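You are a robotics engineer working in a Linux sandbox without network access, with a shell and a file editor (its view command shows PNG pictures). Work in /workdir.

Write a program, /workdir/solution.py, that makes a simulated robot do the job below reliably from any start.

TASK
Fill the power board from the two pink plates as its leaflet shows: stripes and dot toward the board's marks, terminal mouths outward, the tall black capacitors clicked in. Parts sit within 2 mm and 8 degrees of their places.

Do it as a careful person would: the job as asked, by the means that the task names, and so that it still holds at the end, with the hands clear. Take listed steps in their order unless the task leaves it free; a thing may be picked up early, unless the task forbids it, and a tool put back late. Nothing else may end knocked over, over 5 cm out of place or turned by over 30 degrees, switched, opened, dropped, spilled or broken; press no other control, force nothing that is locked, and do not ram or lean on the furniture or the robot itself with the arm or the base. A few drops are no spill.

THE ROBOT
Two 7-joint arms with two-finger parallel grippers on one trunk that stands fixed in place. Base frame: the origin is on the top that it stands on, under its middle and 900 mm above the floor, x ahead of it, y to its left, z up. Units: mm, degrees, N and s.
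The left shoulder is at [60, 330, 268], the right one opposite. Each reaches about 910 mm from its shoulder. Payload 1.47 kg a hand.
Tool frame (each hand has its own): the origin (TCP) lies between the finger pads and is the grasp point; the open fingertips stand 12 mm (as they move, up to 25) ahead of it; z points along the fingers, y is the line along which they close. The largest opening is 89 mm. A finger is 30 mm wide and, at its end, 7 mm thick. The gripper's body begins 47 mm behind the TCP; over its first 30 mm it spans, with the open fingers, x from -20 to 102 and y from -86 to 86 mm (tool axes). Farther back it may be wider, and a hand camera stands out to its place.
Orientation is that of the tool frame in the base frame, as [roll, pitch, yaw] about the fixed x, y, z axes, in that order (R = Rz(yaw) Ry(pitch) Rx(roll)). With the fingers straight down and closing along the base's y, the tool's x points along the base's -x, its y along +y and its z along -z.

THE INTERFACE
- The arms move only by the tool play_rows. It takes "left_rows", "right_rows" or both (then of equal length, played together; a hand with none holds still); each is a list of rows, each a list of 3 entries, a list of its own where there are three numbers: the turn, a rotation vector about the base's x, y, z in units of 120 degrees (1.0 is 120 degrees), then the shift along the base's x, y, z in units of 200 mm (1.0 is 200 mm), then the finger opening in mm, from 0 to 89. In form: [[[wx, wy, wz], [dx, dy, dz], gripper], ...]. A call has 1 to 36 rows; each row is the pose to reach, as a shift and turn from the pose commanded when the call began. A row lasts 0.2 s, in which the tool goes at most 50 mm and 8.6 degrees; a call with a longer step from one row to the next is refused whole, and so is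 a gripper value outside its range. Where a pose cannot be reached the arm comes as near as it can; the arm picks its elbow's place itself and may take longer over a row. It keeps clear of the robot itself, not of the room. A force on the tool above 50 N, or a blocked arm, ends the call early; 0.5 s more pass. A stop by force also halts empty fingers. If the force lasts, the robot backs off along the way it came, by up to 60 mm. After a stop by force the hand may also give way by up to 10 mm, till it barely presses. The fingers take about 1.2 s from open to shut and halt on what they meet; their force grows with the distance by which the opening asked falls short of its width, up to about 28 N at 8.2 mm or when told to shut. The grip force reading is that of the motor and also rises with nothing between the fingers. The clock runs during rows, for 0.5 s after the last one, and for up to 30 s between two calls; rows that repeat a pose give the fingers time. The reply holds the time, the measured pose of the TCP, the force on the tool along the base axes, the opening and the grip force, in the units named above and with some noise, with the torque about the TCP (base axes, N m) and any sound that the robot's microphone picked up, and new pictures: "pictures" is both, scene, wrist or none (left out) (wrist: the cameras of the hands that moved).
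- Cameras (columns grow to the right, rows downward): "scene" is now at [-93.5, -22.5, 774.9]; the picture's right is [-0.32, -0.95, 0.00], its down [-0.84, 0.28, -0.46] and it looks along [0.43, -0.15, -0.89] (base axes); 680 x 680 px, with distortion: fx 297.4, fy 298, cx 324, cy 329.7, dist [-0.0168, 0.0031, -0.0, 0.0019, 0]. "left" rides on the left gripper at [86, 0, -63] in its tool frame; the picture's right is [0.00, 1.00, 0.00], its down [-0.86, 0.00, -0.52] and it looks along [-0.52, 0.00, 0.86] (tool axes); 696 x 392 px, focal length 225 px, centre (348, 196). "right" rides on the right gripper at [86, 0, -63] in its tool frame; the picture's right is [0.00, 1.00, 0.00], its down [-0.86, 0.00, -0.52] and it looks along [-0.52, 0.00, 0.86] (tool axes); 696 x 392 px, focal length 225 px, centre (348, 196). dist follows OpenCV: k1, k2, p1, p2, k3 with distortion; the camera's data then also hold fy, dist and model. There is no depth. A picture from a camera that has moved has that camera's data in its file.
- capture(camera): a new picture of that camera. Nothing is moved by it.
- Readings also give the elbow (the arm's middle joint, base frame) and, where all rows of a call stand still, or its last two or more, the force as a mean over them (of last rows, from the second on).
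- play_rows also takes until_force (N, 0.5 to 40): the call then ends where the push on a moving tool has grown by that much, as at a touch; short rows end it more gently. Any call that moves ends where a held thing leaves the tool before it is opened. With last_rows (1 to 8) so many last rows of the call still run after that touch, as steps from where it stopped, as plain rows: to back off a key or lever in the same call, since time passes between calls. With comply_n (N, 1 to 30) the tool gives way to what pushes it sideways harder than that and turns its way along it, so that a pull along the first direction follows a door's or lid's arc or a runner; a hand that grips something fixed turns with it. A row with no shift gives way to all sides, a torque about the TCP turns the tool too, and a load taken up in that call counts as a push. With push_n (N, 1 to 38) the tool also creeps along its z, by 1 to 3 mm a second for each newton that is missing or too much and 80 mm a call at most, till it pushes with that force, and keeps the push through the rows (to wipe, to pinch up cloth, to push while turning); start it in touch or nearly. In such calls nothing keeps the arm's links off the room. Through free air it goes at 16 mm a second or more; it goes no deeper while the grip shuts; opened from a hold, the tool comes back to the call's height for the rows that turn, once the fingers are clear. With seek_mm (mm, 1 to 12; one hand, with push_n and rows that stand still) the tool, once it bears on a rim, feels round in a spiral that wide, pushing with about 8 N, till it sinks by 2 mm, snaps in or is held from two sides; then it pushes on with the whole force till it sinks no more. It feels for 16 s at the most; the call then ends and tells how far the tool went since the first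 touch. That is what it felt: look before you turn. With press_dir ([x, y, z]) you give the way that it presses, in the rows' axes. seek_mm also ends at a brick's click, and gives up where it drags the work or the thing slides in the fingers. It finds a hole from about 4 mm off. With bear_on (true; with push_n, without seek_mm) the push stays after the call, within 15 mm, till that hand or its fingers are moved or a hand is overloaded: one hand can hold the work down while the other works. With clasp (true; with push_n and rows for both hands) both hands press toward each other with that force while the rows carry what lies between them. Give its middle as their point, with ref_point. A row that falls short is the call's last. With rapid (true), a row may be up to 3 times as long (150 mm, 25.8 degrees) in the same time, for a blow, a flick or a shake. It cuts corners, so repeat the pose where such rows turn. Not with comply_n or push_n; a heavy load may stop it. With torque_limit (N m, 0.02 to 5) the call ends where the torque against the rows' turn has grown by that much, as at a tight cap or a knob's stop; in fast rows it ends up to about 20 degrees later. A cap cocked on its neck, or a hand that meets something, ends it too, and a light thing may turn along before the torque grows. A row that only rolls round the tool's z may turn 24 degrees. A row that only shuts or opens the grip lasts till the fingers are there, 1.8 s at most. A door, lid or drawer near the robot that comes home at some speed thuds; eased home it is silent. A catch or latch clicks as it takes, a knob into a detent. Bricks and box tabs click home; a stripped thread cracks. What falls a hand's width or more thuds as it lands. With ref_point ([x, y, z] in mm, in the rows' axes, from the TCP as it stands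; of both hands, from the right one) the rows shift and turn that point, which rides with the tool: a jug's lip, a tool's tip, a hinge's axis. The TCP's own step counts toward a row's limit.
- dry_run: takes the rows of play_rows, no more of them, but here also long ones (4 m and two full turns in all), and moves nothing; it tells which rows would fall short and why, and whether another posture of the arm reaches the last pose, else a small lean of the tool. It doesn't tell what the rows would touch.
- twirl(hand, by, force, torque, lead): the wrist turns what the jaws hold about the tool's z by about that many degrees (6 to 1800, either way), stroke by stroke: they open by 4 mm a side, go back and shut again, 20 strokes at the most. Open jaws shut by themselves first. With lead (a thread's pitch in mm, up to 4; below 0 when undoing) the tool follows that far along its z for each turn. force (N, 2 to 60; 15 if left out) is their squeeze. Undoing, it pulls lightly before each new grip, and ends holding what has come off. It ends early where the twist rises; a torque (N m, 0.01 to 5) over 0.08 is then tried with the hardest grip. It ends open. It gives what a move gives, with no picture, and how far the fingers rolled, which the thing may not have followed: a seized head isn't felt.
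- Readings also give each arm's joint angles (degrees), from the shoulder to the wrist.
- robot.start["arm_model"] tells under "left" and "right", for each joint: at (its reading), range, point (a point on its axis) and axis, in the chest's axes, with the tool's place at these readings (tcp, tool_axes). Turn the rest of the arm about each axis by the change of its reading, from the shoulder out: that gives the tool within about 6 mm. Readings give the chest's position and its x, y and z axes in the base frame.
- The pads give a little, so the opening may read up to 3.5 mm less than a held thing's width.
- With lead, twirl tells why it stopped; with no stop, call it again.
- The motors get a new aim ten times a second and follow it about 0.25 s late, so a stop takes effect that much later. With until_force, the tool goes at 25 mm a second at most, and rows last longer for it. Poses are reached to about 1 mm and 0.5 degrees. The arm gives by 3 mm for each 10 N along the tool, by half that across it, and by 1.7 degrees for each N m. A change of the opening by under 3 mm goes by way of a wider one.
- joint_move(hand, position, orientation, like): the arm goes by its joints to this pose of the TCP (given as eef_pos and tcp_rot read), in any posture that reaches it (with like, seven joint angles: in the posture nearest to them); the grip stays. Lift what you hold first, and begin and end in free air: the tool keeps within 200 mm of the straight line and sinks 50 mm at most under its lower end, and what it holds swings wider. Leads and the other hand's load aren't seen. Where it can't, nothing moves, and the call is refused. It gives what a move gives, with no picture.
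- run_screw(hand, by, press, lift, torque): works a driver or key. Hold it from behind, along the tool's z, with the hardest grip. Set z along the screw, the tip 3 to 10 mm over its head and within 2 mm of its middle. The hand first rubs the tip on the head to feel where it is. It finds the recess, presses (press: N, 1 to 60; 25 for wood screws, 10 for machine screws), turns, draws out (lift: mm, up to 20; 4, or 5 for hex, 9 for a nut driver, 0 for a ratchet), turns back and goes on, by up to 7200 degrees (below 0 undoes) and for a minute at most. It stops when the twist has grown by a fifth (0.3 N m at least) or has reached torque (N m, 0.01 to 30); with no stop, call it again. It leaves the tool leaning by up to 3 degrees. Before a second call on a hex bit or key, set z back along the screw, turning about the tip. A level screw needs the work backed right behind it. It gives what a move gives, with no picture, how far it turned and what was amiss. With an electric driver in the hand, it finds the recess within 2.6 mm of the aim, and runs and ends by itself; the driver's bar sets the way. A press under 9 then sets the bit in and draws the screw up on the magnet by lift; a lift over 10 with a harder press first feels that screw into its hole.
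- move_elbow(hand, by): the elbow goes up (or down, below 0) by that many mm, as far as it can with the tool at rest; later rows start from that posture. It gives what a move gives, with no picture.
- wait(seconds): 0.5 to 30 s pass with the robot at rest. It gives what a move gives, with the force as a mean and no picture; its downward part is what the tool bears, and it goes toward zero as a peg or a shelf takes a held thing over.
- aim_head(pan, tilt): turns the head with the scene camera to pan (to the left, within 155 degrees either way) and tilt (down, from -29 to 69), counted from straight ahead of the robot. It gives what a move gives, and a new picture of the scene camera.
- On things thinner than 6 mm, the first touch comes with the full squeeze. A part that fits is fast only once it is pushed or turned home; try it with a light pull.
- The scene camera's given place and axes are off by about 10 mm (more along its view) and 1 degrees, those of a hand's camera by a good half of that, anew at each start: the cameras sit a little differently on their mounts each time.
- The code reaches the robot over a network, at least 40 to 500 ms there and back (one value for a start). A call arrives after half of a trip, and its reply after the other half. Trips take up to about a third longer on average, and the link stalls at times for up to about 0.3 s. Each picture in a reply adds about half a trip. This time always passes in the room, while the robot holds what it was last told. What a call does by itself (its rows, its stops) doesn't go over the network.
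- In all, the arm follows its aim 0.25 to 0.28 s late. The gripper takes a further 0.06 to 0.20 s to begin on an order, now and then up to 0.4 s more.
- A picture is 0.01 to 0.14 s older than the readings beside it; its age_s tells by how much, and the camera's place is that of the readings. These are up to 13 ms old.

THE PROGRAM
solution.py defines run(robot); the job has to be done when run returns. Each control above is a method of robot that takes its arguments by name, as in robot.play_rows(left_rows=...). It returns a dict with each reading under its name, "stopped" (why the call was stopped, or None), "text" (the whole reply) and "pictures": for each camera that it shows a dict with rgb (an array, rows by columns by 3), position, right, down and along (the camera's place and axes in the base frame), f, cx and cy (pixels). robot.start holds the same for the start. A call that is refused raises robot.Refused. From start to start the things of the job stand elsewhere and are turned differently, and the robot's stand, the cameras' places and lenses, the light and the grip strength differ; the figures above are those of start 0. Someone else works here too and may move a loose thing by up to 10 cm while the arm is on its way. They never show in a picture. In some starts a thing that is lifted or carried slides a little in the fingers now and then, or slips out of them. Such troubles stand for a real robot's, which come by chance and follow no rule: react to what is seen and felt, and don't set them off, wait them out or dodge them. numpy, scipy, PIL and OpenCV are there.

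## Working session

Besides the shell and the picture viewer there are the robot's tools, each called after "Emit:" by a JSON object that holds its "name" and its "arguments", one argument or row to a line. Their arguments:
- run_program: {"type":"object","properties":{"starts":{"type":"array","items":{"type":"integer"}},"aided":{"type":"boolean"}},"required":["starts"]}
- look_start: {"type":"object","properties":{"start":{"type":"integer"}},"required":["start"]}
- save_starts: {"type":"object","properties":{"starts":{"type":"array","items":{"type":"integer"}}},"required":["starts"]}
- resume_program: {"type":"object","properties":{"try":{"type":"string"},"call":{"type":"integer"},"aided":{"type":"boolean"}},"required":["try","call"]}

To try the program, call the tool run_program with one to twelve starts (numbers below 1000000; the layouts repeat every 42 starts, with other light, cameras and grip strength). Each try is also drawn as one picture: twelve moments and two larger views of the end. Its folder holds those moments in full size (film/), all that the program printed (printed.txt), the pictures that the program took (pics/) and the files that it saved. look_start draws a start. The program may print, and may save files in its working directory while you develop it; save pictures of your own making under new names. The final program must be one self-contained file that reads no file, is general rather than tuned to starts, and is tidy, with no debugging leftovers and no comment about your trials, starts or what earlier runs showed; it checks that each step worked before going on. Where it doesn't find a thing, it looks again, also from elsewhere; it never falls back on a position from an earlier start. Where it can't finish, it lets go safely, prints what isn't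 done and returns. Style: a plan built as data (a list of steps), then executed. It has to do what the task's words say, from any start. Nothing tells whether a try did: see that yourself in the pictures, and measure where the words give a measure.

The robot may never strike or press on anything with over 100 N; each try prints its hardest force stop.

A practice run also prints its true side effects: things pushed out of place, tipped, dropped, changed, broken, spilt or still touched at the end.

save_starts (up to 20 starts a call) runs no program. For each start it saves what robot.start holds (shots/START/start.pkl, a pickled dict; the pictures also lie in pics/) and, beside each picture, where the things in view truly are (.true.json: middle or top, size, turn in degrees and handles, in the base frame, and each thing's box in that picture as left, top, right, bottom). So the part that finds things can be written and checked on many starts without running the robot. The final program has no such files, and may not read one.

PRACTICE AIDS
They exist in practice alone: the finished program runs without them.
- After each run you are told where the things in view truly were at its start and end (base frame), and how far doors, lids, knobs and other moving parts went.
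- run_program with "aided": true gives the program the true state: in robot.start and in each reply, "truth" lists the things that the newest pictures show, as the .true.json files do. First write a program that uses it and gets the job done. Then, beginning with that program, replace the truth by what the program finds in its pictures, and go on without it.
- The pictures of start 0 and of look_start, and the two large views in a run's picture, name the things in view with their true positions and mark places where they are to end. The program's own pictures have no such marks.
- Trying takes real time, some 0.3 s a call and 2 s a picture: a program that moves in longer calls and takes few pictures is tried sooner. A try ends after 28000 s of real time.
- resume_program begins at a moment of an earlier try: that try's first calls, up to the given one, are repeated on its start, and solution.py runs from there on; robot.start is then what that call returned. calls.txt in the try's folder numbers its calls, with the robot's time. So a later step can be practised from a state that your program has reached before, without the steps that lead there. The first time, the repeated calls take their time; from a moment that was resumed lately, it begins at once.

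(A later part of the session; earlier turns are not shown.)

```bash
cd /workdir && cat src/i_bench.py src/i_stock.py
```

```text
# ---------------------------------------------------------------- knowing where things are

PLATE_HEIGHT = 12.0
HANDIEST_SPOT = np.array([280.0, -110, 0])
TABLE = Block(BASE, ((-300, 1000), (-1000, 1000), (-50, 0)))
MAST = [Block(BASE, ((-70, 102), (-30, 30), (60, 112))), Block(BASE, ((-50, 75), (-60, 60), (0, 60))),
        Block(flat_pose(10, 0, 0, 0), ((-38, 38), (-38, 38), (0, 900)), round=True)]
UNSEEN = Block(BASE, ((385, 900), (-900, 900), (0, 240)))
# From the table's corner: the shelf's side wall and board, what lies on it and under it, the rack, and spare parts.
SHELF = (((498, 900), (527, 548), (0, 227)), ((499, 900), (548, 1500), (136, 157)),
         ((570, 900), (548, 1500), (157, 200)), ((565, 900), (548, 1500), (0, 45)), ((660, 900), (-300, 1500), (0, 900)))
SPARES = ((355, 415), (875, 1500), (0, 50))
LEAFLET = ((0, 100), (-260, 250), (0, 310))
# The pallet in the board's frame: its slab, and the rails and clamps on it.
PALLET = ((-129, 129), (-98, 98), (-BOARD_HEIGHT, 0))
PALLET_RIMS = ([((u - 5, u + 5), (-98, 98), (-BOARD_HEIGHT, 6)) for u in (-124, 124)]
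               + [((u - 7, u + 7), (v - 5, v + 5), (0, 7)) for u, v in product((-114, 114), (-46, 31))])
# Viewpoints: where to aim from the thing's middle, the distance, the heading and the lean.
BENCH_VIEWS = (((290, -130), 340, 0, -28), ((270, -200), 340, 90, -28), ((290, -60), 340, 0, -28),
               ((270, -300), 340, 0, -28), ((270, -130), 340, -90, -28))
CORNER_VIEWS = (((140, -150), 340, 0, -28), ((150, -130), 350, 10, -25), ((130, -170), 330, -10, -28))
BOARD_VIEWS = (((0, 0), 220, 0, -20), ((25, 55), 170, 90, -10), ((-25, -55), 165, -100, -5), ((-45, 45), 175, 160, -10),
               ((-30, -40), 150, 0, 0), ((0, 0), 170, 45, 0), ((0, 0), 170, -45, 0), ((0, 0), 200, 130, -15))
PLATE_VIEWS = (((0, 0), 185, 0, -25), ((0, 0), 175, 120, -5), ((0, 0), 175, -120, -5), ((0, 0), 175, 60, -5),
               ((0, 0), 175, -60, -5), ((0, 0), 175, 180, -5))
CLOSE_VIEWS = (((0, 0), 165, 0, -25), ((0, 0), 150, 120, 0), ((0, 0), 150, -120, 0), ((0, 0), 150, 50, 0),
               ((0, 0), 150, -50, 0), ((0, 0), 150, 180, 0), ((0, 0), 160, 0, 15), ((0, 0), 170, 90, -25),
               ((0, 0), 170, -90, -25), ((0, 0), 210, 25, 20), ((0, 0), 210, -25, 20))
WIDE_VIEWS = {"left": (((290, -130), 340, 0, -28), ((290, 50), 340, 0, -28)),
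              "right": (((290, -130), 340, 0, -28), ((290, -330), 340, 0, -28))}
TIME_LIMIT = 3000
BOARD_DOUBT = np.array([2, 2, 0.3, 0.02, 0.02, 0.7])


def like(pose, earlier):
    """A rectangle's pose, turned by half a turn if that brings it nearer to the earlier one."""
    return turned(pose, 180 * (angle_between(pose[1], earlier[1]) > 90))


class Bench:
    """The work place: the arms, the board, the plates with their holes, and the parts."""

    def __init__(self, robot):
        self.furniture, self.table = MAST + [UNSEEN], None
        self.arms = {hand: Arm(robot, hand, self.furniture) for hand in PARKED}
        self.working, self.calibrated = None, set()
        self.board = self.board_patch = None
        self.plate_patches, self.plates, self.holes = {}, {}, {}
        self.parts, self.leads, self.barred, self.staged = [], [], [], []
        self.first_views, self.first_poses = {}, []
        self.in_doubt, self.checked, self.mishap, self.searches = False, False, 0 * Z, Counter()

    # ------------------------------------------------------------ the books

    def others(self, *parts):
        return [other for other in self.parts if other not in parts]

    def forget(self, *parts):
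        """Strike parts off the books; where they were is kept as a lead."""
        self.parts, self.leads = self.others(*parts), [*parts, *self.leads]

    def note(self, part):
        self.parts.append(part)
        self.leads = [lead for lead in self.leads if lead.kind in self.missing()]

    def missing(self):
        known = Counter(part.kind for part in self.parts)
        return [kind for kind in KINDS for _ in kind.places[known[kind]:]]

    def is_late(self):
        return any(arm.reply["time"] > TIME_LIMIT for arm in self.arms.values())

    def is_set(self, place):
        return any(part.place == place for part in self.parts)

    def seats(self, kind, place):
        return [compose(self.board, flat_pose(*place, 0, turn)) for turn in ((0, 180) if kind.two_way else (0,))]

    def place_of(self, kind, pose):
        """The place on the board on which a part with that pose sits as it should, or None."""
        return next((place for place in kind.places for seat in self.seats(kind, place)
                     if length(pose[0] - seat[0]) < 3.2 and angle_between(pose[1], seat[1]) < 6), None)

    def free_holes(self, kind):
        """The poses in which a part of that kind stands in empty holes: of the plates, and of the board unless it clicks."""
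        poses = [hole.pose for hole in chain(*self.holes.values()) if hole.kind is kind]
        poses += [self.seats(kind, place)[0] for place in kind.places if not kind.clicks]
        return [pose for pose in poses if all(length(part.pose[0] - pose[0]) > 12 for part in self.parts)]

    def is_in_holes(self, pose):
        """Whether a part with that pose stands flat on the board or a plate, its pins sunk."""
        level = self.on_floor(pose[0])[2]
        return level > 0 and abs(pose[0][2] - level) < 2 and is_level(pose)

    def floors(self):
        return [TABLE, Block(self.board, PALLET), *self.plates.values()]

    def on_floor(self, points):
        """The points under or over these that lie on the table, the board or a plate."""
        spots = points * (1.0, 1.0, 0.0)
        for floor in self.floors()[1:]:
            spots[..., 2] = np.where(floor.distance(spots + Z * 5) < 0, floor.pose[0][2], spots[..., 2])
        return spots

    def open_spots(self, step):
        """Spots all over the bench, but for the furniture and the spare parts."""
        spots = self.on_floor(grid(250, 460, step).reshape(-1, 3) + (275, -130, 0))
        on_table = to_local(self.table, spots)[:, :2].min(axis=1) > 0
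        return spots[on_table & (distance_from(self.furniture + [Block(self.table, SPARES)], spots + Z * 5) > 3)]

    def room(self, *but):
        things = [block_of(part) for part in self.others(*but)] + [Block(self.board, ranges) for ranges in PALLET_RIMS]
        return Room(self.furniture, self.floors(), things + [Block(self.table, SPARES)], self.barred)

    def skyline(self, *but):
        """What a carried part has to pass over; all of the board counts as high as the tallest thing on it."""
        room = self.room(*but)
        tallest = max([6] + [part.kind.ranges[2, 1] for part in self.others(*but) if part.place])
        return room.floors + room.things + [Block(self.board, ((-110, 110), (-80, 80), (0, tallest)))]

    def hands_for(self, spot):
        return ("left", "right") if spot[1] > self.board[0][1] else ("right", "left")

    def parts_on(self, floor):
        return [part for part in self.parts if floor.distance(part.middle * (1, 1, 0) + Z * 5) < 0]

    def move_board(self, board):
        for part in self.parts_on(Block(self.board, PALLET)) if self.board else ():
            part.pose = compose(board, compose(invert(self.board), part.pose))
        self.board = board

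    # ------------------------------------------------------------ the arms

    def clear_start(self):
        """Bring the left hand out from over the shelf, and both hands to the sides."""
        left = self.arms["left"]
        left.glide(shifted(left.aim, Z * max(0, 310 - left.aim[0][2])), step=45)
        left.glide((np.array([330.0, 0, 330]), left.aim[1]), step=45)
        for hand, arm in self.arms.items():
            arm.travel([PARKED[hand]])
        self.working = self.arms["right"]

    def park(self):
        if self.working:
            self.working.travel([PARKED[self.working.hand]])
            self.working = None

    def back_off(self, trouble):
        """After a trouble: take the working hand up, and unless it only found no way, trust nothing till it is seen again."""
        self.in_doubt = self.in_doubt or not isinstance(trouble, NoWay)
        if self.working:
            self.mishap = self.working.pose[0]
            with suppress(Trouble):
                self.working.rise()

    def use(self, hand):
        """Give the bench to that arm, with its camera calibrated."""
        if self.working is not self.arms[hand]:
            self.park()
            self.working = self.arms[hand]
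        if hand not in self.calibrated:
            self.calibrate()
        return self.working

    def views(self, middle, viewpoints):
        """Pictures of a spot from one viewpoint after another; those out of reach come last, moved toward open room."""
        arm, untaken = self.working or self.use("right"), list(viewpoints)
        if arm.load is None and arm.grip < WIDE_OPEN:
            arm.move(grip=WIDE_OPEN)
        for leeway, (aim, *stance) in product((0, 35, 70), viewpoints):
            shift = X * np.clip(HANDIEST_SPOT[0] - middle[0], -leeway, leeway)
            if (aim, *stance) in untaken:
                with suppress(NoWay):
                    yield arm.look_at(middle + np.r_[aim, 0] + shift, *stance)
                    untaken.remove((aim, *stance))

    # ------------------------------------------------------------ looking

    def overview(self):
        """Find roughly where the board and the two plates lie."""
        for view in self.views(Z * PLATE_HEIGHT, BENCH_VIEWS):
            boards = patches(view, view.greenish, BOARD_HEIGHT, 9000)
            plates = patches(view, view.pinkish, PLATE_HEIGHT, 9000)
            if boards and len(plates) >= 2:
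                self.board_patch = boards[0]
                self.plate_patches = dict(zip(PARKED, sorted(plates[:2], key=lambda patch: -patch[0][1])))
                return view
        raise Trouble("the board and the two pink plates were not all seen")

    def look_round(self):
        """Find the things on the bench, and the furniture: roughly, and exactly once the camera is calibrated."""
        overview, corner = self.overview(), next(self.views(0 * Z, CORNER_VIEWS), None)
        if corner is None:
            raise Trouble("the table's corner could not be looked at")
        self.place_furniture(overview, corner, 20)
        self.use("right")
        self.place_furniture(overview, corner, 1.5)

    def place_furniture(self, overview, corner, slack):
        self.table = find_table(corner)
        foot, heading = find_leaflet(overview, self.table)
        pieces = [(self.table, ranges) for ranges in SHELF] + [((foot, heading @ rot_y(30)), LEAFLET)]
        self.furniture[:] = MAST + [Block(pose, np.add(ranges, (-slack, slack))) for pose, ranges in pieces]

    def calibrate(self):
        """Learn from the board's pads how the working hand's camera sits, and where the board is."""
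        arm = self.working
        for _ in range(3):
            sightings = []
            for view in self.views(self.board_patch[0], BOARD_VIEWS):
                rough = spot_board(view, BOARD_HEIGHT)
                if rough:
                    board = rough
                    sightings.append((view, *find_pads(view, rough)))
                if len(sightings) == 5:
                    break
            if len(sightings) >= 3:
                board, misfit = calibrate(arm.camera, sightings, board)
                if misfit < 0.4:
                    self.move_board(board)
                    self.calibrated.add(arm.hand)
                    return
            arm.camera.error = np.zeros(7)
            self.overview()
        raise Trouble("the board's pads were not seen well enough")

    def survey(self, side):
        """Find the parts that stand in the plate on that side, and which way round each is."""
        self.use(side)
        viewing = self.views(self.plate_patches[side][0], PLATE_VIEWS)
        views = list(islice(viewing, 3))
        pose, half = plate_outline(views, self.plate_patches[side][0])
        pose = like(pose, self.plates[side].pose) if side in self.plates else pose
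        self.plates[side] = Block(pose, ((-half[0], half[0]), (-half[1], half[1]), (-PLATE_HEIGHT, 0)))
        places = to_world(pose, grid(*half - 5, 3).reshape(-1, 3))
        while True:
            parts = find_parts(views, places, self.missing())
            measures = [measure_standing(views, part, [other for other in parts if other is not part]) for part in parts]
            for part, (_, margin) in zip(parts, measures):
                part.sure = margin > 40
            unclear = [part for part, (share, _) in zip(parts, measures) if share <= 0.5]
            view = not all(part.sure or part in unclear for part in parts) and next(viewing, None)
            if not view:
                break
            views.append(view)
        self.parts += parts
        self.forget(*unclear)
        self.holes[side] = [Part(part.kind, part.pose) for part in parts if part not in unclear]
        self.in_doubt = bool(self.missing())

    def wide_views(self, hand):
        self.use(hand)
        return [(viewpoint, view) for viewpoint in WIDE_VIEWS[hand] for view in self.views(Z * PLATE_HEIGHT, [viewpoint])]

    def remember(self):
        """Keep pictures of the whole bench, to tell later what has come to lie on it."""
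        self.first_views = {(hand, viewpoint): view for hand in PARKED for viewpoint, view in self.wide_views(hand)}
        self.first_poses = [floor.pose for floor in self.floors()]

    def follow_board(self, view, near=None):
        """Bring the board's pose up to date from a picture, by its pads or else by the parts set on it."""
        start = near or self.board
        board = track_board(view, start)
        fitted = [part for part in self.parts if part.place]
        if board is None and len(fitted) > 3:
            solids = [solid.placed(compose(invert(self.board), part.pose)) for part in fitted for solid in part.solids]
            pose, share = fit_part([view], Assembly(solids, flat_pose(*start[0][:2], BOARD_HEIGHT, yaw_of(start[1]))),
                                   BOARD_DOUBT, self.others(*fitted))
            board = flat_pose(*pose[0], yaw_of(pose[1])) if share > 0.55 else None
        if board is not None:
            self.move_board(board)
        return board is not None


# ---------------------------------------------------------------- taking stock

NUDGED = np.array([2, 2, 0.3, 0.5, 0.5, 6])


def find_board(bench, views):
    """Bring the board's pose up to date, however far it has been moved; it has to be about where its green was seen."""
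    def fits(view, guess):
        near = guess and length(guess[0] - patch[0]) < 25 and angle_between(guess[1], patch[1]) < 15
        return near and bench.follow_board(view, guess)

    patch = like(bench.board_patch, bench.board)
    shifts = sorted(grid(12, 12, 4).reshape(-1, 3), key=length)
    if not (any(fits(view, bench.board) for view in views) or any(fits(view, spot_board(view, BOARD_HEIGHT)) for view in views)
            or any(fits(view, shifted(patch, shift)) for view, shift in product(views[:2], shifts))):
        raise Trouble("the board was not found again")
    bench.follow_board(views[0])


def is_there(views, part, others):
    """Whether the pictures show the part about where it is thought to be; if so, its pose is brought up to date."""
    pose, share = fit_part(views, part, NUDGED, others, np.eye(3))
    there = length(pose[0] - part.pose[0]) < 4 and is_shown(views, Part(part.kind, pose), share, others)
    if there:
        part.pose = pose
    return there


def check_parts(bench, views, floor):
    """Strike off the parts on a floor that the pictures do not bear out, and give them."""
    lost = [part for part in bench.parts_on(floor) if not is_there(views, part, bench.others(part))
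            or part.place and part.place != bench.place_of(part.kind, part.pose)]
    bench.forget(*lost)
    return lost


def check_board(bench):
    views = list(islice(bench.views(bench.board_patch[0], BOARD_VIEWS), 4))
    find_board(bench, views)
    check_parts(bench, views, Block(bench.board, PALLET))


def check_plate(bench, side):
    """Check the parts in a plate near which something went wrong, and survey it anew if it has been moved."""
    plate, patch = bench.plates[side], bench.plate_patches[side]
    parts, moved = bench.parts_on(plate), length(patch[0] - plate.pose[0]) > 20
    if parts and (moved or plate.distance(bench.mishap * (1, 1, 0)) < 100):
        bench.use(side)
        views = list(islice(bench.views(plate.pose[0], PLATE_VIEWS), 3))
        moved = len(check_parts(bench, views, plate)) > len(parts) / 2
    if moved:
        bench.forget(*bench.parts_on(plate))
        bench.survey(side)


def enter(bench, views, part):
    """Enter a part that has been recognised; only of one that stands is it taken as sure which way round it is."""
    part.sure = is_level(part.pose)
    if part.sure:
        origin = bench.on_floor(part.pose[0]) if bench.is_in_holes(part.pose) else part.pose[0]
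        part.pose = flat_pose(*origin, yaw_of(part.pose[1]))
        measure_standing(views, part, bench.parts)
        part.place = bench.place_of(part.kind, part.pose)
    bench.note(part)


def examine(bench, kind, spot, expected=()):
    """Look for a part about a spot from close by, and from more sides if that is not clear; gives whether it is there."""
    turn = bench.searches[kind] * 3 % len(CLOSE_VIEWS)
    expected = [*expected, *(hole for hole in bench.free_holes(kind) if length(hole[0] - spot) < 25)]
    for hand in bench.hands_for(spot):
        bench.use(hand)
        viewing = bench.views(spot + Z * 10, CLOSE_VIEWS[turn:] + CLOSE_VIEWS[:turn])
        views = list(islice(viewing, 3))
        if len(views) > 1:
            break
    part, quality = recognise(views, kind, spot, bench.parts, expected) if views else (None, 0)
    if quality > 0.3 and (quality < 1.15 or not part.sure):
        views += islice(viewing, 3)
        part, quality = recognise(views, kind, bench.on_floor(part.middle), bench.parts, expected)
    found = quality > (0.82 if bench.searches[kind] else 0.9)
    if found:
        enter(bench, views, part)
    return found


def guesses(bench, kind):
    """Spots at which a missing part may be: where one was, where the bench looks other than at first, and elsewhere."""
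    def best_in(views):
        found = [guess for view in views for guess in islice(likely_spots(view, kind, bench.open_spots(4)), 3)]
        return [spot for _, spot in sorted(found, key=lambda guess: -guess[0])[:3 + bench.searches[kind]]]

    yield from [bench.on_floor(part.middle) for part in bench.leads if part.kind is kind]
    moves, views = list(zip(bench.floors(), bench.first_poses))[1:], []
    for hand in sorted(PARKED, key=lambda hand: hand != bench.working.hand):
        pairs = [(view, bench.first_views.get((hand, viewpoint), view)) for viewpoint, view in bench.wide_views(hand)]
        yield from best_in(what_is_new(view, first, moves, bench.parts) for view, first in pairs)
        views += [view for view, _ in pairs]
    yield from (hole[0] for hole in bench.free_holes(kind))
    yield from best_in(without(view, bench.parts) for view in views)


def search(bench, kind):
    tried = []
    for spot in guesses(bench, kind):
        if all(length(spot - other) > 16 for other in tried):
            tried.append(spot)
            if bench.is_late() or examine(bench, kind, spot):
                return
    bench.searches[kind] += 1


def take_stock(bench):
    """See anew where the board, the plates and the parts are, and search for those that are not where they were."""
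    bench.overview()
    bench.forget(*(part for part in bench.parts if not bench.is_in_holes(part.pose)))
    check_board(bench)
    for side in sorted(bench.plates, key=lambda side: side != bench.working.hand):
        check_plate(bench, side)
    for kind in bench.missing():
        search(bench, kind)
    bench.in_doubt, bench.checked = False, True
```

```bash
cd /workdir && ls runs | tail -15 && grep -h -o "It [a-z].\{0,160\}\|it sank.\{0,120\}" runs/023_start253/log.txt 2>/dev/null | sort | uniq -c | sort -rn | head; cat seeks.py | head -40; head -c 1500 runs/023_start253/log.txt
```

```text
022_start229
022_start233
022_start242
023_start252
023_start253
023_start254
023_start256
023_start258
023_start260
023_start268
023_start269
023_start271
023_start277
023_start282
023_start290
      4 it sank and bears again, or is held from two sides; the commanded pose is now the measured one {'the right tool went since the 
      1 it sank and bears again, or is held from two sides; the commanded pose is now the measured one {'the left tool went since the f
import re,glob,sys,numpy as np
n=0;m=0
for f in sorted(glob.glob(f'runs/{sys.argv[1]}*/log.txt')):
    L=open(f).read().split('\n');kind=''
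    for i,l in enumerate(L):
        if '== ' in l: kind=l.split('== ')[1].split(' at ')[0]
        if 'line_up' in l and '!!' not in l: n+=1
        if 'since the first touch' in l:
            m+=1;t0=float(L[i-1].split()[2]);t1=float(l.split()[2])
            st=re.search(r'hand\): ([^{;]*)',l)
            h=re.search(r'height (\S+)',L[i+1])
            print(f[-11:-8],kind[:9].ljust(9),'%4.1fs'%(t1-t0),re.search(r"touch': (\[.*?\])",l)[1],st[1][:22] if st else 'TIMEOUT',h and h[1],'snap' if 'snap' in l else '')
print(n,m)
    . l 0.0 [462.4 -20.3 335.2] q [  31   11   11   86   -2   83 -138] F [0.1 0.1 0.7] g 88.6 0.0  
    . r 0.0 [  68.2 -730.4  297.4] q [-88 -15   0 121   0  74  91] F [ 1.3  0.7 -0.1] g 88.8 0.0  
#### bring the arms to their starting places
    . l 1.0 [462.4 -20.3 335.2] q [  31   11   11   86   -2   83 -138] F [-0.4  0.3 -0.1] g 88.6 0.1  
    . l 2.7 [329.    0.1 330.1] q [  34  -11   15  111    3   79 -132] F [0.3 0.8 1.2] g 88.6 0.0  
    . l 5.8 [414.3 282.3 312.3] q [  1 -24   6 126   1  77 -38] F [-0.8  0.2 -0.4] g 88.6 0.0  
    . l 8.8 [300.6 496.3 278.8] q [-34 -37  -2 141   0  76  56] F [0.1 0.7 0.1] g 88.6 0.1  
    . r 11.1 [  65.6 -887.6  375.3] q [-86  -9   2 119 -39  39  68] F [0.1 0.6 0. ] g 88.8 0.2  
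    . r 13.2 [ 252.1 -916.8  414.7] q [-82  -4   4 116 -81   4  47] F [ 0.4  0.  -0.5] g 88.8 0.2  
    . r 15.2 [ 381.7 -766.6  315.2] q [ -76    2    5  114 -120  -31   23] F [-0.3  0.3  0.1] g 88.8 0.1  
    . r 17.2 [ 276.3 -600.3  225.5] q [ -70    8    5  112 -160  -66    1] F [-0.6  0.  -0.3] g 88.8 0.0  
    . r 18.6 [ 276.3 -600.1  223.2] q [ -70    8    5  112 -161  -66    1] F [0.4 0.4 0.1] g 88.8 0.1  
#### find the board, the plates and the furniture
    . r 21.4 [ 289.6 -372.7  242.3] q [ -26   -2   -1  125 -165  -76    4] F [ 0.4 -0.1  0.7] g 88.8 0.0  
    . r 24.2 [ 317.6 -129.5  255.2] q [  57   24  -38   97 -157  -92   12] F [0.2 0.9 0.7] g 88.8 0.1  
  VIEW 0 
  patches [[331.0, -203.0, 81.0]] (0.0s)
  patches [[286.0, -445.0, 4.0], [269
```

```bash
cd /workdir && grep -n -B4 -A6 "it sank" runs/023_start253/log.txt | cut -c1-330 | head -70; python seeks.py 023 | cut -c1-110
```

```text
601-  measure_held [ 1.64  0.82 -0.69  0.39 -1.88 -0.08] (0.0s)
602-  follow_board True [ 323.98 -175.52   19.33  -98.37] (0.1s)
603-    . r 686.2 [ 286.2 -244.7   56.3] q [ -88  -19   99  146 -150  -36  -95] F [-0.5 -0.4  4.4] g 13.2 28.1  
604-    . r 687.8 [ 286.3 -244.8   56.3] q [ -88  -19   99  146 -150  -36  -95] F [ 0.5 -0.2  0. ] g 13.2 28.0 stopped in row 3 (right hand): the force on the tool changed by as much as was asked; the commanded pose now lies on the row's line, as far along as the tool go 
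605:    . r 693.1 [ 285.1 -245.6   50.6] q [ -88  -20  100  146 -149  -35  -96] F [ 0.3 -0.7  1.1] g 13.2 27.9 stopped in row 4 (right hand): it sank and bears again, or is held from two sides; the commanded pose is now the measured one {'the right tool went since the first touch': [-1.4, -0.9, -5.7]}
606-    . r 694.4 [ 285.3 -245.9   50.6] q [ -88  -21   99  146 -148  -35  -97] F [0.  1.1 0.4] g 13.2 27.6  
607-  push_in False height 3.72 (0.0s)
608-    . r 695.9 [ 285.  -245.8   60.9] q [ -83  -20   95  146 -150  -37  -95] F [-0.4 -0.1  0. ] g 13.2 28.3  
609-  VIEW 106 
610-  fit_part output relay share 0.71 moved [ 1.46  0.03 -0.04  0.12  0.63 -0.02] (0.0s)
611-  measure_held [ 3.41  0.85 -0.59  0.51 -2.51 -0.07] (0.0s)
612-  follow_board True [ 323.99 -175.47   19.5   -98.41] (0.0s)
613-    . r 697.9 [ 285.9 -243.8   56.2] q [ -87  -21   98  146 -148  -37  -96] F [-1.3 -0.2  3.9] g 13.2 28.2  
614-    . r 699.5 [ 286.5 -243.6   56.2] q [ -88  -21   99  145 -148  -37  -97] F [-0.7 -0.4  1.3] g 13.2 27.6 stopped in row 3 (right hand): the force on the tool changed by as much as was asked; the commanded pose now lies on the row's line, as far along as the tool go 
615:    . r 704.7 [ 285.4 -245.5   50.7] q [ -89  -21  100  146 -147  -36  -98] F [ 0.6 -0.5 -0.1] g 13.2 27.8 stopped in row 4 (right hand): it sank and bears again, or is held from two sides; the commanded pose is now the measured one {'the right tool went since the first touch': [-1.6, -1.7, -5.4]}
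616-    . r 706.0 [ 285.5 -245.5   50.7] q [ -88  -22   99  146 -146  -37 -100] F [ 1.4 -0.6  1.5] g 13.2 27.7  
617-  push_in False height 3.64 (0.0s)
618-    . r 707.5 [ 285.3 -245.4   60.2] q [ -85  -22   95  146 -148  -38  -98] F [0.5 0.8 0.2] g 13.2 28.3  
619-  VIEW 107 
620-  fit_part output relay share 0.71 moved [ 1.01  0.03 -0.03  0.15 -1.19 -0.01] (0.0s)
621-  measure_held [ 3.83  0.9  -0.53  0.67 -1.32 -0.05] (0.0s)
--
631-  measure_held [ 3.56  0.9  -0.52  0.77 -0.26 -0.03] (0.0s)
632-  follow_board True [ 323.96 -175.63   19.4   -98.44] (0.0s)
633-    . r 733.6 [ 286.8 -243.4   56.6] q [ -88  -20   96  147 -145  -37 -101] F [0.1 0.9 4.8] g 13.2 27.8  
634-    . r 735.1 [ 286.9 -243.4   56.7] q [ -88  -20   96  147 -145  -37 -101] F [ 0.6 -0.1  1.2] g 13.2 28.2 stopped in row 3 (right hand): the force on the tool changed by as much as was asked; the commanded pose now lies on the row's line, as far along as the tool go 
635:    . r 742.9 [ 285.2 -246.4   50.9] q [ -88  -22   97  147 -144  -36 -101] F [-0.1 -0.2  0.4] g 13.2 27.4 stopped in row 4 (right hand): it sank and bears again, or is held from two sides; the commanded pose is now the measured one {'the right tool went since the first touch': [-1.7, -3.1, -5.5]}
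636-    . r 744.1 [ 285.2 -246.5   51. ] q [ -88  -22   97  147 -144  -36 -101] F [-0.6 -0.1  0.8] g 13.2 28.1  
637-  push_in False height 3.88 (0.0s)
638-    . r 745.7 [ 284.7 -246.1   60.9] q [ -83  -21   93  147 -146  -38  -99] F [-0.8 -0.3  0.4] g 13.2 28.0  
639-!! insert Trouble the output relay does not go into its holes
640-    . r 746.9 [ 284.6 -246.    60.7] q [ -83  -21   93  147 -146  -38  -99] F [ 0.1  0.9 -0.7] g 13.2 27.9  
641-    . r 748.5 [ 284.8 -246.3   72.1] q [ -79  -21   88  146 -148  -40  -98] F [-0.1  0.4  0.1] g 13.2 27.7  
--
650-  fit_part output relay share 0.70 moved [-0.11 -0.03 -0.   -0.04  0.12 -0.04] (0.0s)
651-  measure_held [ 3.45  0.88 -0.36  0.75 -0.32  0.03] (0.0s)
652-    . r 758.3 [ 251.4 -413.5   48.9] q [-117  -13   82  154 -153  -30   26] F [-1.6 -0.3  4.3] g 13.2 27.6  
653-    . r 760.0 [ 251.4 -413.6   48.9] q [-118  -14   83  154 -151  -31   24] F [-0.3  0.4  0.6] g 13.2 27.7 stopped in row 3 (right hand): the force on the tool changed by as much as was asked; the commanded pose now lies on the row's line, as far along as the tool go 
654:    . r 765.9 [ 251.6 -411.5   42.9] q [-125  -14   90  154 -150  -31   22] F [-0.8  0.9 -0.3] g 13.2 28.3 stopped in row 4 (right hand): it sank and bears again, or is held from two sides; the commanded pose is now the measured one {'the right tool went since the first touch': [0.0, 2.2, -6.0]}
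655-    . r 767.1 [ 251.6 -411.4   42.9] q [-124  -16   88  154 -146  -32   18] F [0.3 0.6 1. ] g 13.2 27.9  
656-  push_in True height 3.01 (0.0s)
657-    . r 768.7 [ 251.5 -411.5   42.9] q [-124  -16   88  154 -146  -32   18] F [ 0.1 -0.2  0.8] g 20.8 0.1  
658-    . r 770.5 [ 251.6 -412.5   54.9] q [-117  -17   81  154 -148  -34   19] F [ 0.2  0.2 -0.7] g 20.8 0.0  
659-    . r 772.3 [ 251.3 -412.   102.1] q [-101  -25   62  152 -148  -46   18] F [-0.2 -0.5 -0.7] g 20.8 0.1  
660-    . r 774.9 [ 251.3 -412.2  102.2] q [-102  -25   62  152 -148  -46   18] F [-0.3  0.5 -0.3] g 87.6 0.0  
--
1037-  measure_held [ 0.95  0.76 -0.14  0.95 -0.53 -0.32] (0.0s)
1038-  follow_board True [ 324.29 -175.61   18.99  -98.21] (0.0s)
1039-    . l 1145.8 [ 365.1 -264.    65.4] q [  58   51    7   69   -6   62 -122] F [-0.3  0.  -0.8] g 34.6 27.9  
1040-    . l 1148.1 [ 365.2 -265.4   63.9] q [  58   51    7   68   -6   62 -122] F [1.1 0.3 0.6] g 34.6 27.6 stopped in row 6 (left hand): the force on the tool changed by as much as was asked; the commanded pose now lies on the row's line, as far along as the tool got 
1041:    . l 1153.2 [ 364.1 -264.4   58.2] q [  58   50    8   71   -7   60 -122] F [-0.4  0.   1.6] g 34.6 28.4 stopped in row 4 (left hand): it sank and bears again, or is held from two sides; the commanded pose is now the measured one {'the left tool went since the first touch': [-1.5, 1.4, -5.5]}
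1042-    . l 1154.4 [ 364.1 -264.5   58.2] q [  58   51    8   71   -7   60 -122] F [-0.1  0.2 -0.1] g 34.6 27.8  
1043-  push_in True height 0.79 (0.0s)
1044-    . l 1156.0 [ 364.1 -264.5   58.1] q [  58   51    8   71   -7   60 -122] F [0.2 0.4 0. ] g 42.8 0.0  
1045-    . l 1157.5 [ 364.5 -265.2   69.8] q [  58   50    8   70   -7   61 -122] F [-1.  -0.5  0.6] g 42.8 0.1  
1046-    . l 1159.3 [ 364.  -264.1  117.8] q [  58   46    9   68   -7   66 -122] F [-0.4 -0.2  0.2] g 42.8 0.1  
1047-  VIEW 169 
252 output re 16.2s [-1.6, 0.0, -5.5] it sank and bears agai None 
252 output re  3.4s [0.1, 1.5, -5.4] it sank and bears agai None 
253 output re  5.3s [-1.4, -0.9, -5.7] it sank and bears agai None 
253 output re  5.2s [-1.6, -1.7, -5.4] it sank and bears agai None 
253 output re 17.6s [-0.6, 1.1, 0.0] TIMEOUT None 
253 output re  7.8s [-1.7, -3.1, -5.5] it sank and bears agai None 
253 output re  5.9s [0.0, 2.2, -6.0] it sank and bears agai None 
253 regulator  5.1s [-1.5, 1.4, -5.5] it sank and bears agai None 
254 fuse hold 17.7s [-2.1, 2.0, -0.4] TIMEOUT None 
254 transform  4.9s [-1.1, 1.8, -5.3] it sank and bears agai None 
254 ring chok  5.0s [-0.6, 2.4, -5.4] it sank and bears agai None 
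256 output re  3.3s [-0.6, 1.2, -5.4] it sank and bears agai None 
256 filter ca  3.5s [0.1, 1.8, -5.5] it sank and bears agai None 
256 filter ca 17.3s [5.9, 0.7, -8.1] TIMEOUT None 
256 fuse hold  3.4s [-0.3, 1.7, -5.8] it sank and bears agai None 
256 snap-in c  2.7s [-0.7, -0.5, -5.4] it sank and bears agai None snap
260 bridge re  8.6s [-0.3, 1.5, 0.1] it sank and bears agai None 
260 output re  6.7s [0.2, -1.5, 0.3] it sank and bears agai None 
260 filter ca  8.4s [-2.1, 0.4, 0.2] it sank and bears agai None 
260 transform 17.6s [-2.0, 1.8, 0.2] TIMEOUT None 
260 snap-in c  4.5s [-1.2, 1.0, -5.4] it sank and bears agai None snap
269 film capa  5.1s [0.0, 2.4, -5.4] it sank and bears agai None 
269 regulator  5.4s [0.3, 2.4, -6.0] it sank and bears agai None 
269 snap-in c  5.1s [-0.7, -0.4, -5.3] it sank and bears agai None snap
271 film capa  6.7s [2.4, 0.7, -5.9] it sank and bears agai None 
271 output re  3.5s [0.1, 2.0, -5.5] it sank and bears agai None 
271 filter ca  2.9s [0.7, -0.3, -5.5] it sank and bears agai None 
271 ring chok  4.4s [-1.4, 0.9, -5.6] it sank and bears agai None 
271 snap-in c  3.7s [0.1, 0.5, -5.3] it sank and bears agai None snap
277 film capa  7.0s [-1.4, 1.5, 0.0] it sank and bears agai None 
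277 film capa  7.2s [-0.8, 0.7, 0.4] it sank and bears agai None 
277 film capa 17.2s [1.6, 0.4, -1.0] TIMEOUT None 
277 film capa 17.2s [-1.7, 0.5, -1.4] TIMEOUT None 
277 snap-in c  4.7s [-0.3, -0.7, -5.3] it sank and bears agai None snap
282 film capa  4.9s [-0.1, 2.6, -5.5] it sank and bears agai None 
282 mains ter  5.1s [0.1, 2.4, -5.5] it sank and bears agai None 
282 output te  6.2s [1.2, 1.0, 0.2] it sank and bears agai None 
282 output re 16.5s [-0.7, 0.4, -5.3] it sank and bears agai None 
282 fuse hold  3.4s [-0.4, 1.4, -5.5] it sank and bears agai None 
282 ring chok  4.9s [-0.8, 2.7, -5.5] it sank and bears agai None 
282 snap-in c  4.8s [-0.9, -0.8, -5.4] it sank and bears agai None snap
290 film capa  5.2s [0.2, 3.2, -5.4] it sank and bears agai None 
290 bridge re  8.5s [-2.2, 1.8, -0.3] it sank and bears agai None 
0 43
```

```bash
cd /workdir && grep -n "^PIN_LENGTH" src/*.py && cp -r src /tmp/src_023 && python - <<'E'
from ed import *
f='src/j_carry.py'
import inspect, ed
print(inspect.getsource(ed))
E
```

```text
src/d_parts.py:111:PIN_LENGTH = 6.3
def sub(f,a,b):
    f='/workdir/src/'+f+'.py';s=open(f).read();assert s.count(a)==1,(f,a[:80],s.count(a));open(f,'w').write(s.replace(a,b))
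def swap(f,first,last,b):
    """replace from the line starting with `first` up to (not including) `last`"""
    f='/workdir/src/'+f+'.py';s=open(f).read();assert s.count(first)==1,(f,first,s.count(first));i=s.index(first);j=s.index(last,i+1) if last else len(s);open(f,'w').write(s[:i]+b+s[j:])
```

```bash
cd /workdir && cat src/d_parts.py src/h_hold.py
```

```text
# ---------------------------------------------------------------- the parts

class Solid:
    """A convex prism: an outline drawn counter-clockwise, from `low` to `high` along the third axis of `frame`.

    Only `crisp` solids have edges to measure by; `tone` is 1 or -1 for a mark brighter or darker than all round it.
    """

    def __init__(self, outline, low, high, colour, frame=np.eye(3), crisp=True, tone=0):
        outline, n = np.asarray(outline, float), len(outline)
        sides = np.roll(outline, -1, axis=0) - outline
        outward = np.c_[sides[:, 1], -sides[:, 0], np.zeros(n)] / np.linalg.norm(sides, axis=1)[:, None]
        self.corners = np.vstack([np.c_[outline, np.full(n, level)] for level in (low, high)]) @ frame.T
        self.normals = np.vstack([outward, -Z, Z]) @ frame.T
        self.offsets = np.sum(self.normals * self.corners[[*range(n), 0, n]], axis=1)
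        self.colour, self.tone = colour, tone
        # Rows of two corners and the two faces that meet between them.
        edges = [(n + k, n + (k + 1) % n, k, n + 1) for k in range(n)]
        if high - low > 0.5:
            edges += [(k, (k + 1) % n, k, n) for k in range(n)] + [(k, n + k, k, (k - 1) % n) for k in range(n)]
        self.edges = np.array(edges if crisp else [], int).reshape(-1, 4)

    def placed(self, pose):
        solid = copy(self)
        solid.corners, solid.normals = to_world(pose, self.corners), self.normals @ pose[1].T
        solid.offsets = self.offsets + solid.normals @ pose[0]
        return solid

    def entry(self, origin, rays):
        """The multiple of each ray at which it enters the solid; infinite where it misses."""
        pace = rays @ self.normals.T
        reach = (self.offsets - self.normals @ origin) / np.where(np.abs(pace) < 1e-9, 1e-9, pace)
        enters = np.where(pace < 0, reach, -np.inf).max(axis=-1)
        leaves = np.where(pace >= 0, reach, np.inf).min(axis=-1)
        return np.where((enters < leaves) & (enters > 0), enters, np.inf)


def rect(width, depth, u=0.0, v=0.0):
    return np.array([(-1, -1), (1, -1), (1, 1), (-1, 1)]) * (width / 2, depth / 2) + (u, v)


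def arc(radius, angles):
    return radius * np.c_[np.cos(np.radians(angles)), np.sin(np.radians(angles))]


def disc(radius, u=0.0, v=0.0, sides=28):
    return arc(radius, np.arange(sides) * 360 / sides) + (u, v)


def mark(outline, level, colour, **options):
    return Solid(outline, level - 0.1, level + 0.05, colour, **options)


FRONT = np.array([X, Z, -Y]).T


def bridge_solids():
    return [Solid(rect(18.3, 18.3), 0, 10.2, "black"), mark(disc(2.65, -5, -5, 12), 10.2, "red", tone=1),
            mark(rect(14, 2.6, 0, 4), 10.2, "white", crisp=False)]


def terminal_solids(colour, ways):
    solids = [Solid(rect(10 * ways - 0.65, 13.5), 0, 18.1, colour)]
    for u in (np.arange(ways) - (ways - 1) / 2) * 10:
        screw = mark(disc(2.75, u, 1.05, 12), 18.1, "white", crisp=colour != "grey")
        solids += [screw, mark(rect(5.2, 3.8, u, 7.7), 6.75, "dark", frame=FRONT, tone=-1)]
    return solids


def relay_solids():
    return [Solid(rect(28.2, 12.4), 0, 20.2, "orange"), mark(rect(4, 11, -10.5), 20.2, "black", tone=-1)]


def fuse_solids():
    return [Solid(disc(6.9), 0, 17.9, "black"), Solid(disc(6.0), 17.9, 25.0, "brown"),
            mark(rect(10.5, 1.3), 25.0, "black", tone=-1)]


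def can_solids(colour, radius, height, lid):
    stripe = np.vstack([arc(radius + 0.2, np.linspace(-35, 35, 5)), arc(lid + 0.5, [35, -35])])
    return [Solid(disc(radius), 0, height, colour), Solid(stripe, 0, height + 0.1, "white"),
            mark(disc(lid), height + 0.1, "white", tone=1)]


def transformer_solids():
    return [Solid(rect(42.8, 36.25), 0, 20.8, "blue"), Solid(rect(30.3, 26.5), 20.8, 32.2, "blue"),
            mark(rect(26.3, 9.2, 0, -6.9), 32.2, "white", tone=1)]


def choke_solids():
    solids = [Solid(rect(27.4, 17.6), 0, 2.6, "black")]
    for angle in range(0, 360, 30):
        frame = rot_y(angle)
        wound = 30 < angle % 180 < 150
        along, across = 16 * frame[2, 0], 16 * frame[2, 2]
        solids.append(Solid(disc(4.5 + 0.6 * wound, 0, across + 9.5, 10), along - 3.6, along + 3.6,
                            "copper" if wound else "yellow", frame=frame @ np.array([Y, Z, X]).T, crisp=False))
    return solids


def regulator_solids():
    fins, back = np.linspace(-16.75, 16.75, 7), rot_z(180) @ FRONT
    return [Solid(rect(34.8, 15.8), 0, 37.3, "mirror"), Solid(rect(9.4, 4.1, 0, -9.95), 9.8, 19.1, "black"),
            mark(rect(33, 13.6, 0, 1.1), 37.3, "steel", crisp=False),
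            mark(rect(33, 33.8, 0, 20.4), 7.9, "steel", frame=back, crisp=False),
            mark(rect(34.8, 2.2, 0, -6.8), 37.4, "mirror", tone=1),
            *(mark(rect(1.3, 13.6, u, 1.1), 37.4, "steel", tone=1) for u in fins),
            *(mark(rect(1.3, 33.8, u, 20.4), 7.95, "steel", frame=back, tone=1) for u in fins)]


PIN_LENGTH = 6.3


@dataclass
class Span:
    """Two opposite faces to grip: their distance, half their length, the heights between which they are gripped."""
    width: float
    half: float
    low: float
    high: float
    wider: tuple = None     # ranges of a piece that stands out beyond them


@dataclass(eq=False)
class Kind:
    """A kind of part. Its frame lies in the middle of its underside, turned as the board's frame when it is set."""
    name: str
    solids: list
    pins: list
    places: list
    spans: dict             # by the direction in the part's frame along which the fingers close
    two_way: bool = False   # may be set turned by half a turn
    clicks: bool = False
    pointer: tuple = None   # of a round part: points on the mark that tells its turn, and the mark's tone

    def __post_init__(self):
        corners = np.vstack([solid.corners for solid in self.solids])
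        self.ranges = np.c_[corners.min(axis=0), corners.max(axis=0)]
        self.middle = self.ranges.mean(axis=1)
        self.tips = np.array([(u, v, -PIN_LENGTH) for u, v in self.pins])
        self.round = self.pointer is not None
        body = box_points(*self.ranges, spacing=7.0)
        if self.round:
            body[:, :2] *= np.minimum(1, self.ranges[1, 1] / np.hypot(*body[:, :2].T).clip(1))[:, None]
        self.hull = np.vstack([body, self.tips])


@dataclass(eq=False)
class Part:
    kind: Kind
    pose: tuple
    sure: bool = True       # which way round it is
    place: tuple = None     # on the board, once it is set

    @property
    def solids(self):
        return self.kind.solids

    @property
    def middle(self):
        return to_world(self.pose, self.kind.middle)


@dataclass
class Assembly:
    """Solids that move as one."""
    solids: list
    pose: tuple


def pin_pair(half):
    return [(-half, 0), (half, 0)]


def round_spans(diameter, low, high):
    return {direction: Span(diameter, 0, low, high) for direction in (90, 60, 120, 0, 30, 150)}


FILM = Kind("film capacitor", [Solid(rect(25.5, 10.5), 0, 18.2, "yellow")], pin_pair(11.25), [(-84, -28), (-40, -28)],
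            {90: Span(11, 13, 4, 18), 0: Span(26, 5, 4, 18)}, two_way=True)
BRIDGE = Kind("bridge rectifier", bridge_solids(), list(product((-6, 6), (-6, 6))), [(-42, 8)],
              {90: Span(19, 9, 2, 10), 0: Span(19, 9, 2, 10)})
MAINS = Kind("mains terminal", terminal_solids("grey", 3), pin_pair(10), [(-70, -64)],
             {90: Span(14, 14, 4, 18), 0: Span(30, 7, 4, 18)})
TERMINAL = Kind("output terminal", terminal_solids("green", 2), pin_pair(5), [(22, -64), (76, -64)],
                {90: Span(14, 10, 4, 18), 0: Span(20, 7, 4, 18)})
RELAY = Kind("output relay", relay_solids(), [(-11, 3.75), (-11, -3.75), (10, 0)], [(22, -28), (76, -28)],
             {90: Span(13, 14, 4, 20), 0: Span(29, 6, 4, 20)})
FILTER = Kind("filter capacitor", can_solids("purple", 7.9, 24.2, 5.65), pin_pair(3.75), [(-4, 8), (29, 8), (62, 8)],
              round_spans(16, 6, 24), pointer=(np.c_[arc(7, np.arange(-36, 37, 3)), np.full(25, 24.2)], 1))
FUSE = Kind("fuse holder", fuse_solids(), pin_pair(3.75), [(94, 8)], round_spans(14, 5, 17), two_way=True,
            pointer=(np.c_[np.linspace(-4.5, 4.5, 13), np.zeros(13), np.full(13, 25.0)], -1))
TRANSFORMER = Kind("transformer", transformer_solids(), [(-7.5, 12.5), (7.5, 12.5), (-15, -12.5), (15, -12.5)],
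                   [(-76, 52)], {90: Span(37, 21, 5, 21), 0: Span(44, 18, 5, 21)})
CHOKE = Kind("ring choke", choke_solids(), list(product((-10, 10), (-6, 6))), [(-84, 8)],
             {90: Span(11, 12, 8, 28, ((-14, 14), (-9, 9), (0, 4))), 0: Span(28, 3, 10, 22)}, two_way=True)
REGULATOR = Kind("regulator", regulator_solids(), pin_pair(12.7), [(82, 52)],
                 {0: Span(35, 8, 15, 37), 90: Span(16, 17, 15, 37, ((-6, 6), (-13, -8), (0, 27)))})
SNAP_IN = Kind("snap-in capacitor", can_solids("black", 12.25, 39.6, 8.9), pin_pair(5), [(-14, 52), (30, 52)],
               round_spans(25, 15, 39), clicks=True,
               pointer=(np.c_[arc(11, np.arange(-36, 37, 3)), np.full(25, 39.6)], 1))
# In the order of the leaflet's steps.
KINDS = (FILM, BRIDGE, MAINS, TERMINAL, RELAY, FILTER, FUSE, TRANSFORMER, CHOKE, REGULATOR, SNAP_IN)


def rest_pose(kind, up, spot, yaw):
    """A part's pose on a level surface, with its middle over `spot` and the direction `up` of its frame on top.

    A part on its side points with its pins toward `yaw`.
    """
    first = X if abs(up[2]) > 0.5 else -Z
    rotation = rot_z(yaw) @ np.array([first, np.cross(up, first), up])
    depth = kind.ranges[1, 1] if kind.round and abs(up[2]) < 0.5 else -(kind.hull @ up).min()
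    return spot - (rotation @ kind.middle) * (1, 1, 0) + Z * depth, rotation


def rest_ups(kind):
    """The directions of a part's frame that can be on top when it rests on a level surface."""
    sides = [rot_z(angle)[:, 0] for angle in range(0, 360, 60 if kind.round else 90)]
    return sides + [-Z] + [Z] * (len(kind.pins) > 2)


# ---------------------------------------------------------------- choosing how to hold a part

HOVER = 60.0
FINGER_PLAYS = (4.0, 2.0)


def block_of(part):
    return Block(part.pose, part.kind.ranges - [(0, 0), (0, 0), (PIN_LENGTH, 0)], part.kind.round)


@dataclass
class Room:
    """What a hand has to mind: furniture, surfaces, things on them, and (hand, tool pose) pairs that failed."""
    furniture: list
    floors: list
    things: list
    barred: list


@dataclass
class Hold:
    """A way to hold a part: the tool's pose in the part's frame, and the fingers' width on it and when open."""
    tool: tuple
    width: float
    opening: float
    cost: float
    rough: bool = False     # not on two flat faces


@dataclass
class Lump:
    """All that matters of a thing for choosing a hold."""
    hull: np.ndarray
    spans: dict
    round: bool = False


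@dataclass
class Way:
    """A free way down to a tool pose, along the fingers or not, the arm's posture where it begins, and its cost."""
    slant: bool
    joints: np.ndarray
    cost: float


@dataclass
class Move:
    """A hand that takes a part from one pose to another with one hold."""
    hand: str
    hold: Hold
    start: tuple
    target: tuple
    cost: float


def tilt_cost(rotation, up):
    """How far the tool is from pointing down; the hand can lean farther with its camera on the high side."""
    x, y, z = up @ rotation
    lean, tilt = np.degrees([np.arctan2(-x, -z), np.arcsin(np.clip(y, -1, 1))])
    return abs(lean) / 20 + abs(tilt) / 10 if -67 < lean < 47 and abs(tilt) < 32 else np.inf


def tool_turns(kind, ups):
    """The tool's orientations in the part's frame that suit it with either direction on top, the best first."""
    spans = list(kind.spans.items())
    for up in ups:
        if kind.round and abs(up[2]) < 0.7:
            spans = [(np.degrees(np.arctan2(up[1], up[0])) + 90 + roll, kind.spans[0]) for roll in (0, 15, -15, 30, -30)]
            break
    turns = []
    for (rank, (closing, span)), side, lean in product(enumerate(spans), (90, -90), range(-180, 180, 5)):
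        rotation = pointing_down(closing + side, lean)
        turns.append((rank / (2 if kind.round else 1) + sum(tilt_cost(rotation, up) for up in ups), span, rotation))
    return sorted((turn for turn in turns if turn[0] < np.inf), key=lambda turn: turn[0])


@lru_cache(maxsize=None)
def fingertip_points(width, opening):
    points = np.vstack([finger_points(round(width)), finger_points(round(opening))])
    return points[points[:, 2] > fingertip_reach(width) - 30]


def holds_with(span, rotation, ends, room):
    """Holds with the tool turned so, that leave the fingers room at both ends: the best, and one to either side."""
    across = np.cross(Z, rotation[:, 1])
    face = np.array([a * across + z * Z for a, z in product(np.linspace(-span.half, span.half, 9),
                                                            np.linspace(span.low, span.high, 13))]) @ rotation
    middle = face.mean(axis=0)
    xs, zs = (axis.ravel() for axis in np.meshgrid(np.arange(-21, 22, 3), np.arange(-15, 24)))
    tips = middle + np.c_[xs, 0 * xs, zs]
    behind = tips[:, None] - face
    share = np.mean((np.abs(behind[..., 0]) < 14.5) & (behind[..., 2] > 0.4) & (behind[..., 2] < 40), axis=1)
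    costs = 6 * (share.max() - share) + np.abs(xs) / 7 + zs / 50
    places = (tips - Z * fingertip_reach(span.width)) @ rotation.T
    for play in FINGER_PLAYS:
        opening, free = span.width + 2 * play, np.where(share > 0.17, 10.0, 0.0)
        for thinning, end in product((9, 1), ends):
            usable = free > 1.1
            if usable.any():
                points = places[usable, None] + fingertip_points(span.width, opening)[::thinning] @ rotation.T
                free[usable] = np.minimum(free[usable], gap(room.floors + room.things, to_world(end, points)))
                if span.wider:
                    free[usable] *= box_distance(points, span.wider).min(axis=1) > 0.5
        total = np.where(free > 1.1, costs + np.maximum(0, 3 - free) / 2 + (FINGER_PLAYS[0] - play), np.inf)
        best = {np.argmin(np.where(side, total, np.inf)) for side in (True, xs > 5, xs < -5)}
        holds = [Hold((places[k], rotation), span.width, opening, total[k]) for k in best if total[k] < np.inf]
        if holds:
            return sorted(holds, key=lambda hold: hold.cost)
    return []


def carrying_height(points, blocks):
    """How far a hand's load has to rise to be free of the blocks round it, and no farther."""
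    around = np.vstack([points + shift for shift in np.c_[disc(28, sides=8), np.zeros(8)]])
    return next((height for height in range(24, int(HOVER), 3) if gap(blocks, around + Z * height) > 9), HOVER)


def ways_to(hand, tool, opening, load, room, near=None, arriving=True, height=HOVER, strict=True):
    """Free ways down to a tool pose from that height over it; a move that is under way is not held to the full margins."""
    if strict and any(hand == other and length(tool[0] - pose[0]) < 10 and angle_between(tool[1], pose[1]) < 12
                      for other, pose in room.barred):
        return
    near_things, near_furniture = (0.7, 5) if strict else (-1.5, 2)
    points, cargo = to_world(tool, hand_points(opening)), to_world(tool, load)

    def is_clear(joints):
        return arm_clearance(hand, joints, opening, load, room.furniture) > near_furniture

    for slant in (False, True) if tool[1][2, 2] > -0.995 else (False,):
        hover = lift_offset(tool[1], height, slant)
        offsets = np.array([0 * Z, Z * PINS_FREE / 2, *np.linspace(Z * PINS_FREE, hover, 6)])[:, None]
        if gap(room.furniture, np.vstack([points, points + hover])) < near_furniture:
            continue
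        space = gap(room.floors + room.things, points + offsets).min()
        if arriving or slant:
            space = min(space, gap(room.things, cargo + offsets[0 if arriving else 3:]).min())
        for upper in postures(hand, shifted(tool, hover), near) if space > near_things else ():
            lower = follow(hand, upper, tool) if is_clear(upper) else None
            if lower is not None and is_clear(lower) and link_gap(hand, lower, room.floors + room.things) > near_furniture:
                yield Way(slant, upper, strain(hand, upper) / 2 + (0 if near is None else abs(upper - near).max() / 150))


def best_move(kind, starts, targets, room, hands, limit=np.inf):
    """The best way to take a part from one of `starts` to one of `targets` that costs less than `limit`, or None.

    Either list holds poses that are alike for the fingers, with the same side on top.
    """
    def best_way(hand, hold, poses, near, arriving):
        load = to_local(hold.tool, kind.hull)
        ways = ((pose, way) for pose in poses
                for way in islice(ways_to(hand, compose(pose, hold.tool), hold.opening, load, room, near, arriving), 1))
        return min(islice(ways, 4), key=lambda pair: pair[1].cost, default=(None, None))

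    best, ends = None, (starts[0], targets[0])
    for turn_cost, span, rotation in tool_turns(kind, [end[1][2] for end in ends]):
        if turn_cost > limit:
            break
        for hold, (order, hand) in product(holds_with(span, rotation, ends, room), enumerate(hands)):
            least = turn_cost + hold.cost + 4 * order
            if least > limit or (len(starts) > len(targets) and not best_way(hand, hold, targets, None, True)[1]):
                continue
            start, first = best_way(hand, hold, starts, None, False)
            target, last = best_way(hand, hold, targets, first.joints, True) if first else (None, None)
            if last:
                cost = least + first.cost + last.cost
                if best is None or cost < best.cost:
                    best, limit = Move(hand, hold, start, target, cost), min(limit, cost - 2, least + 2)
    return best
```

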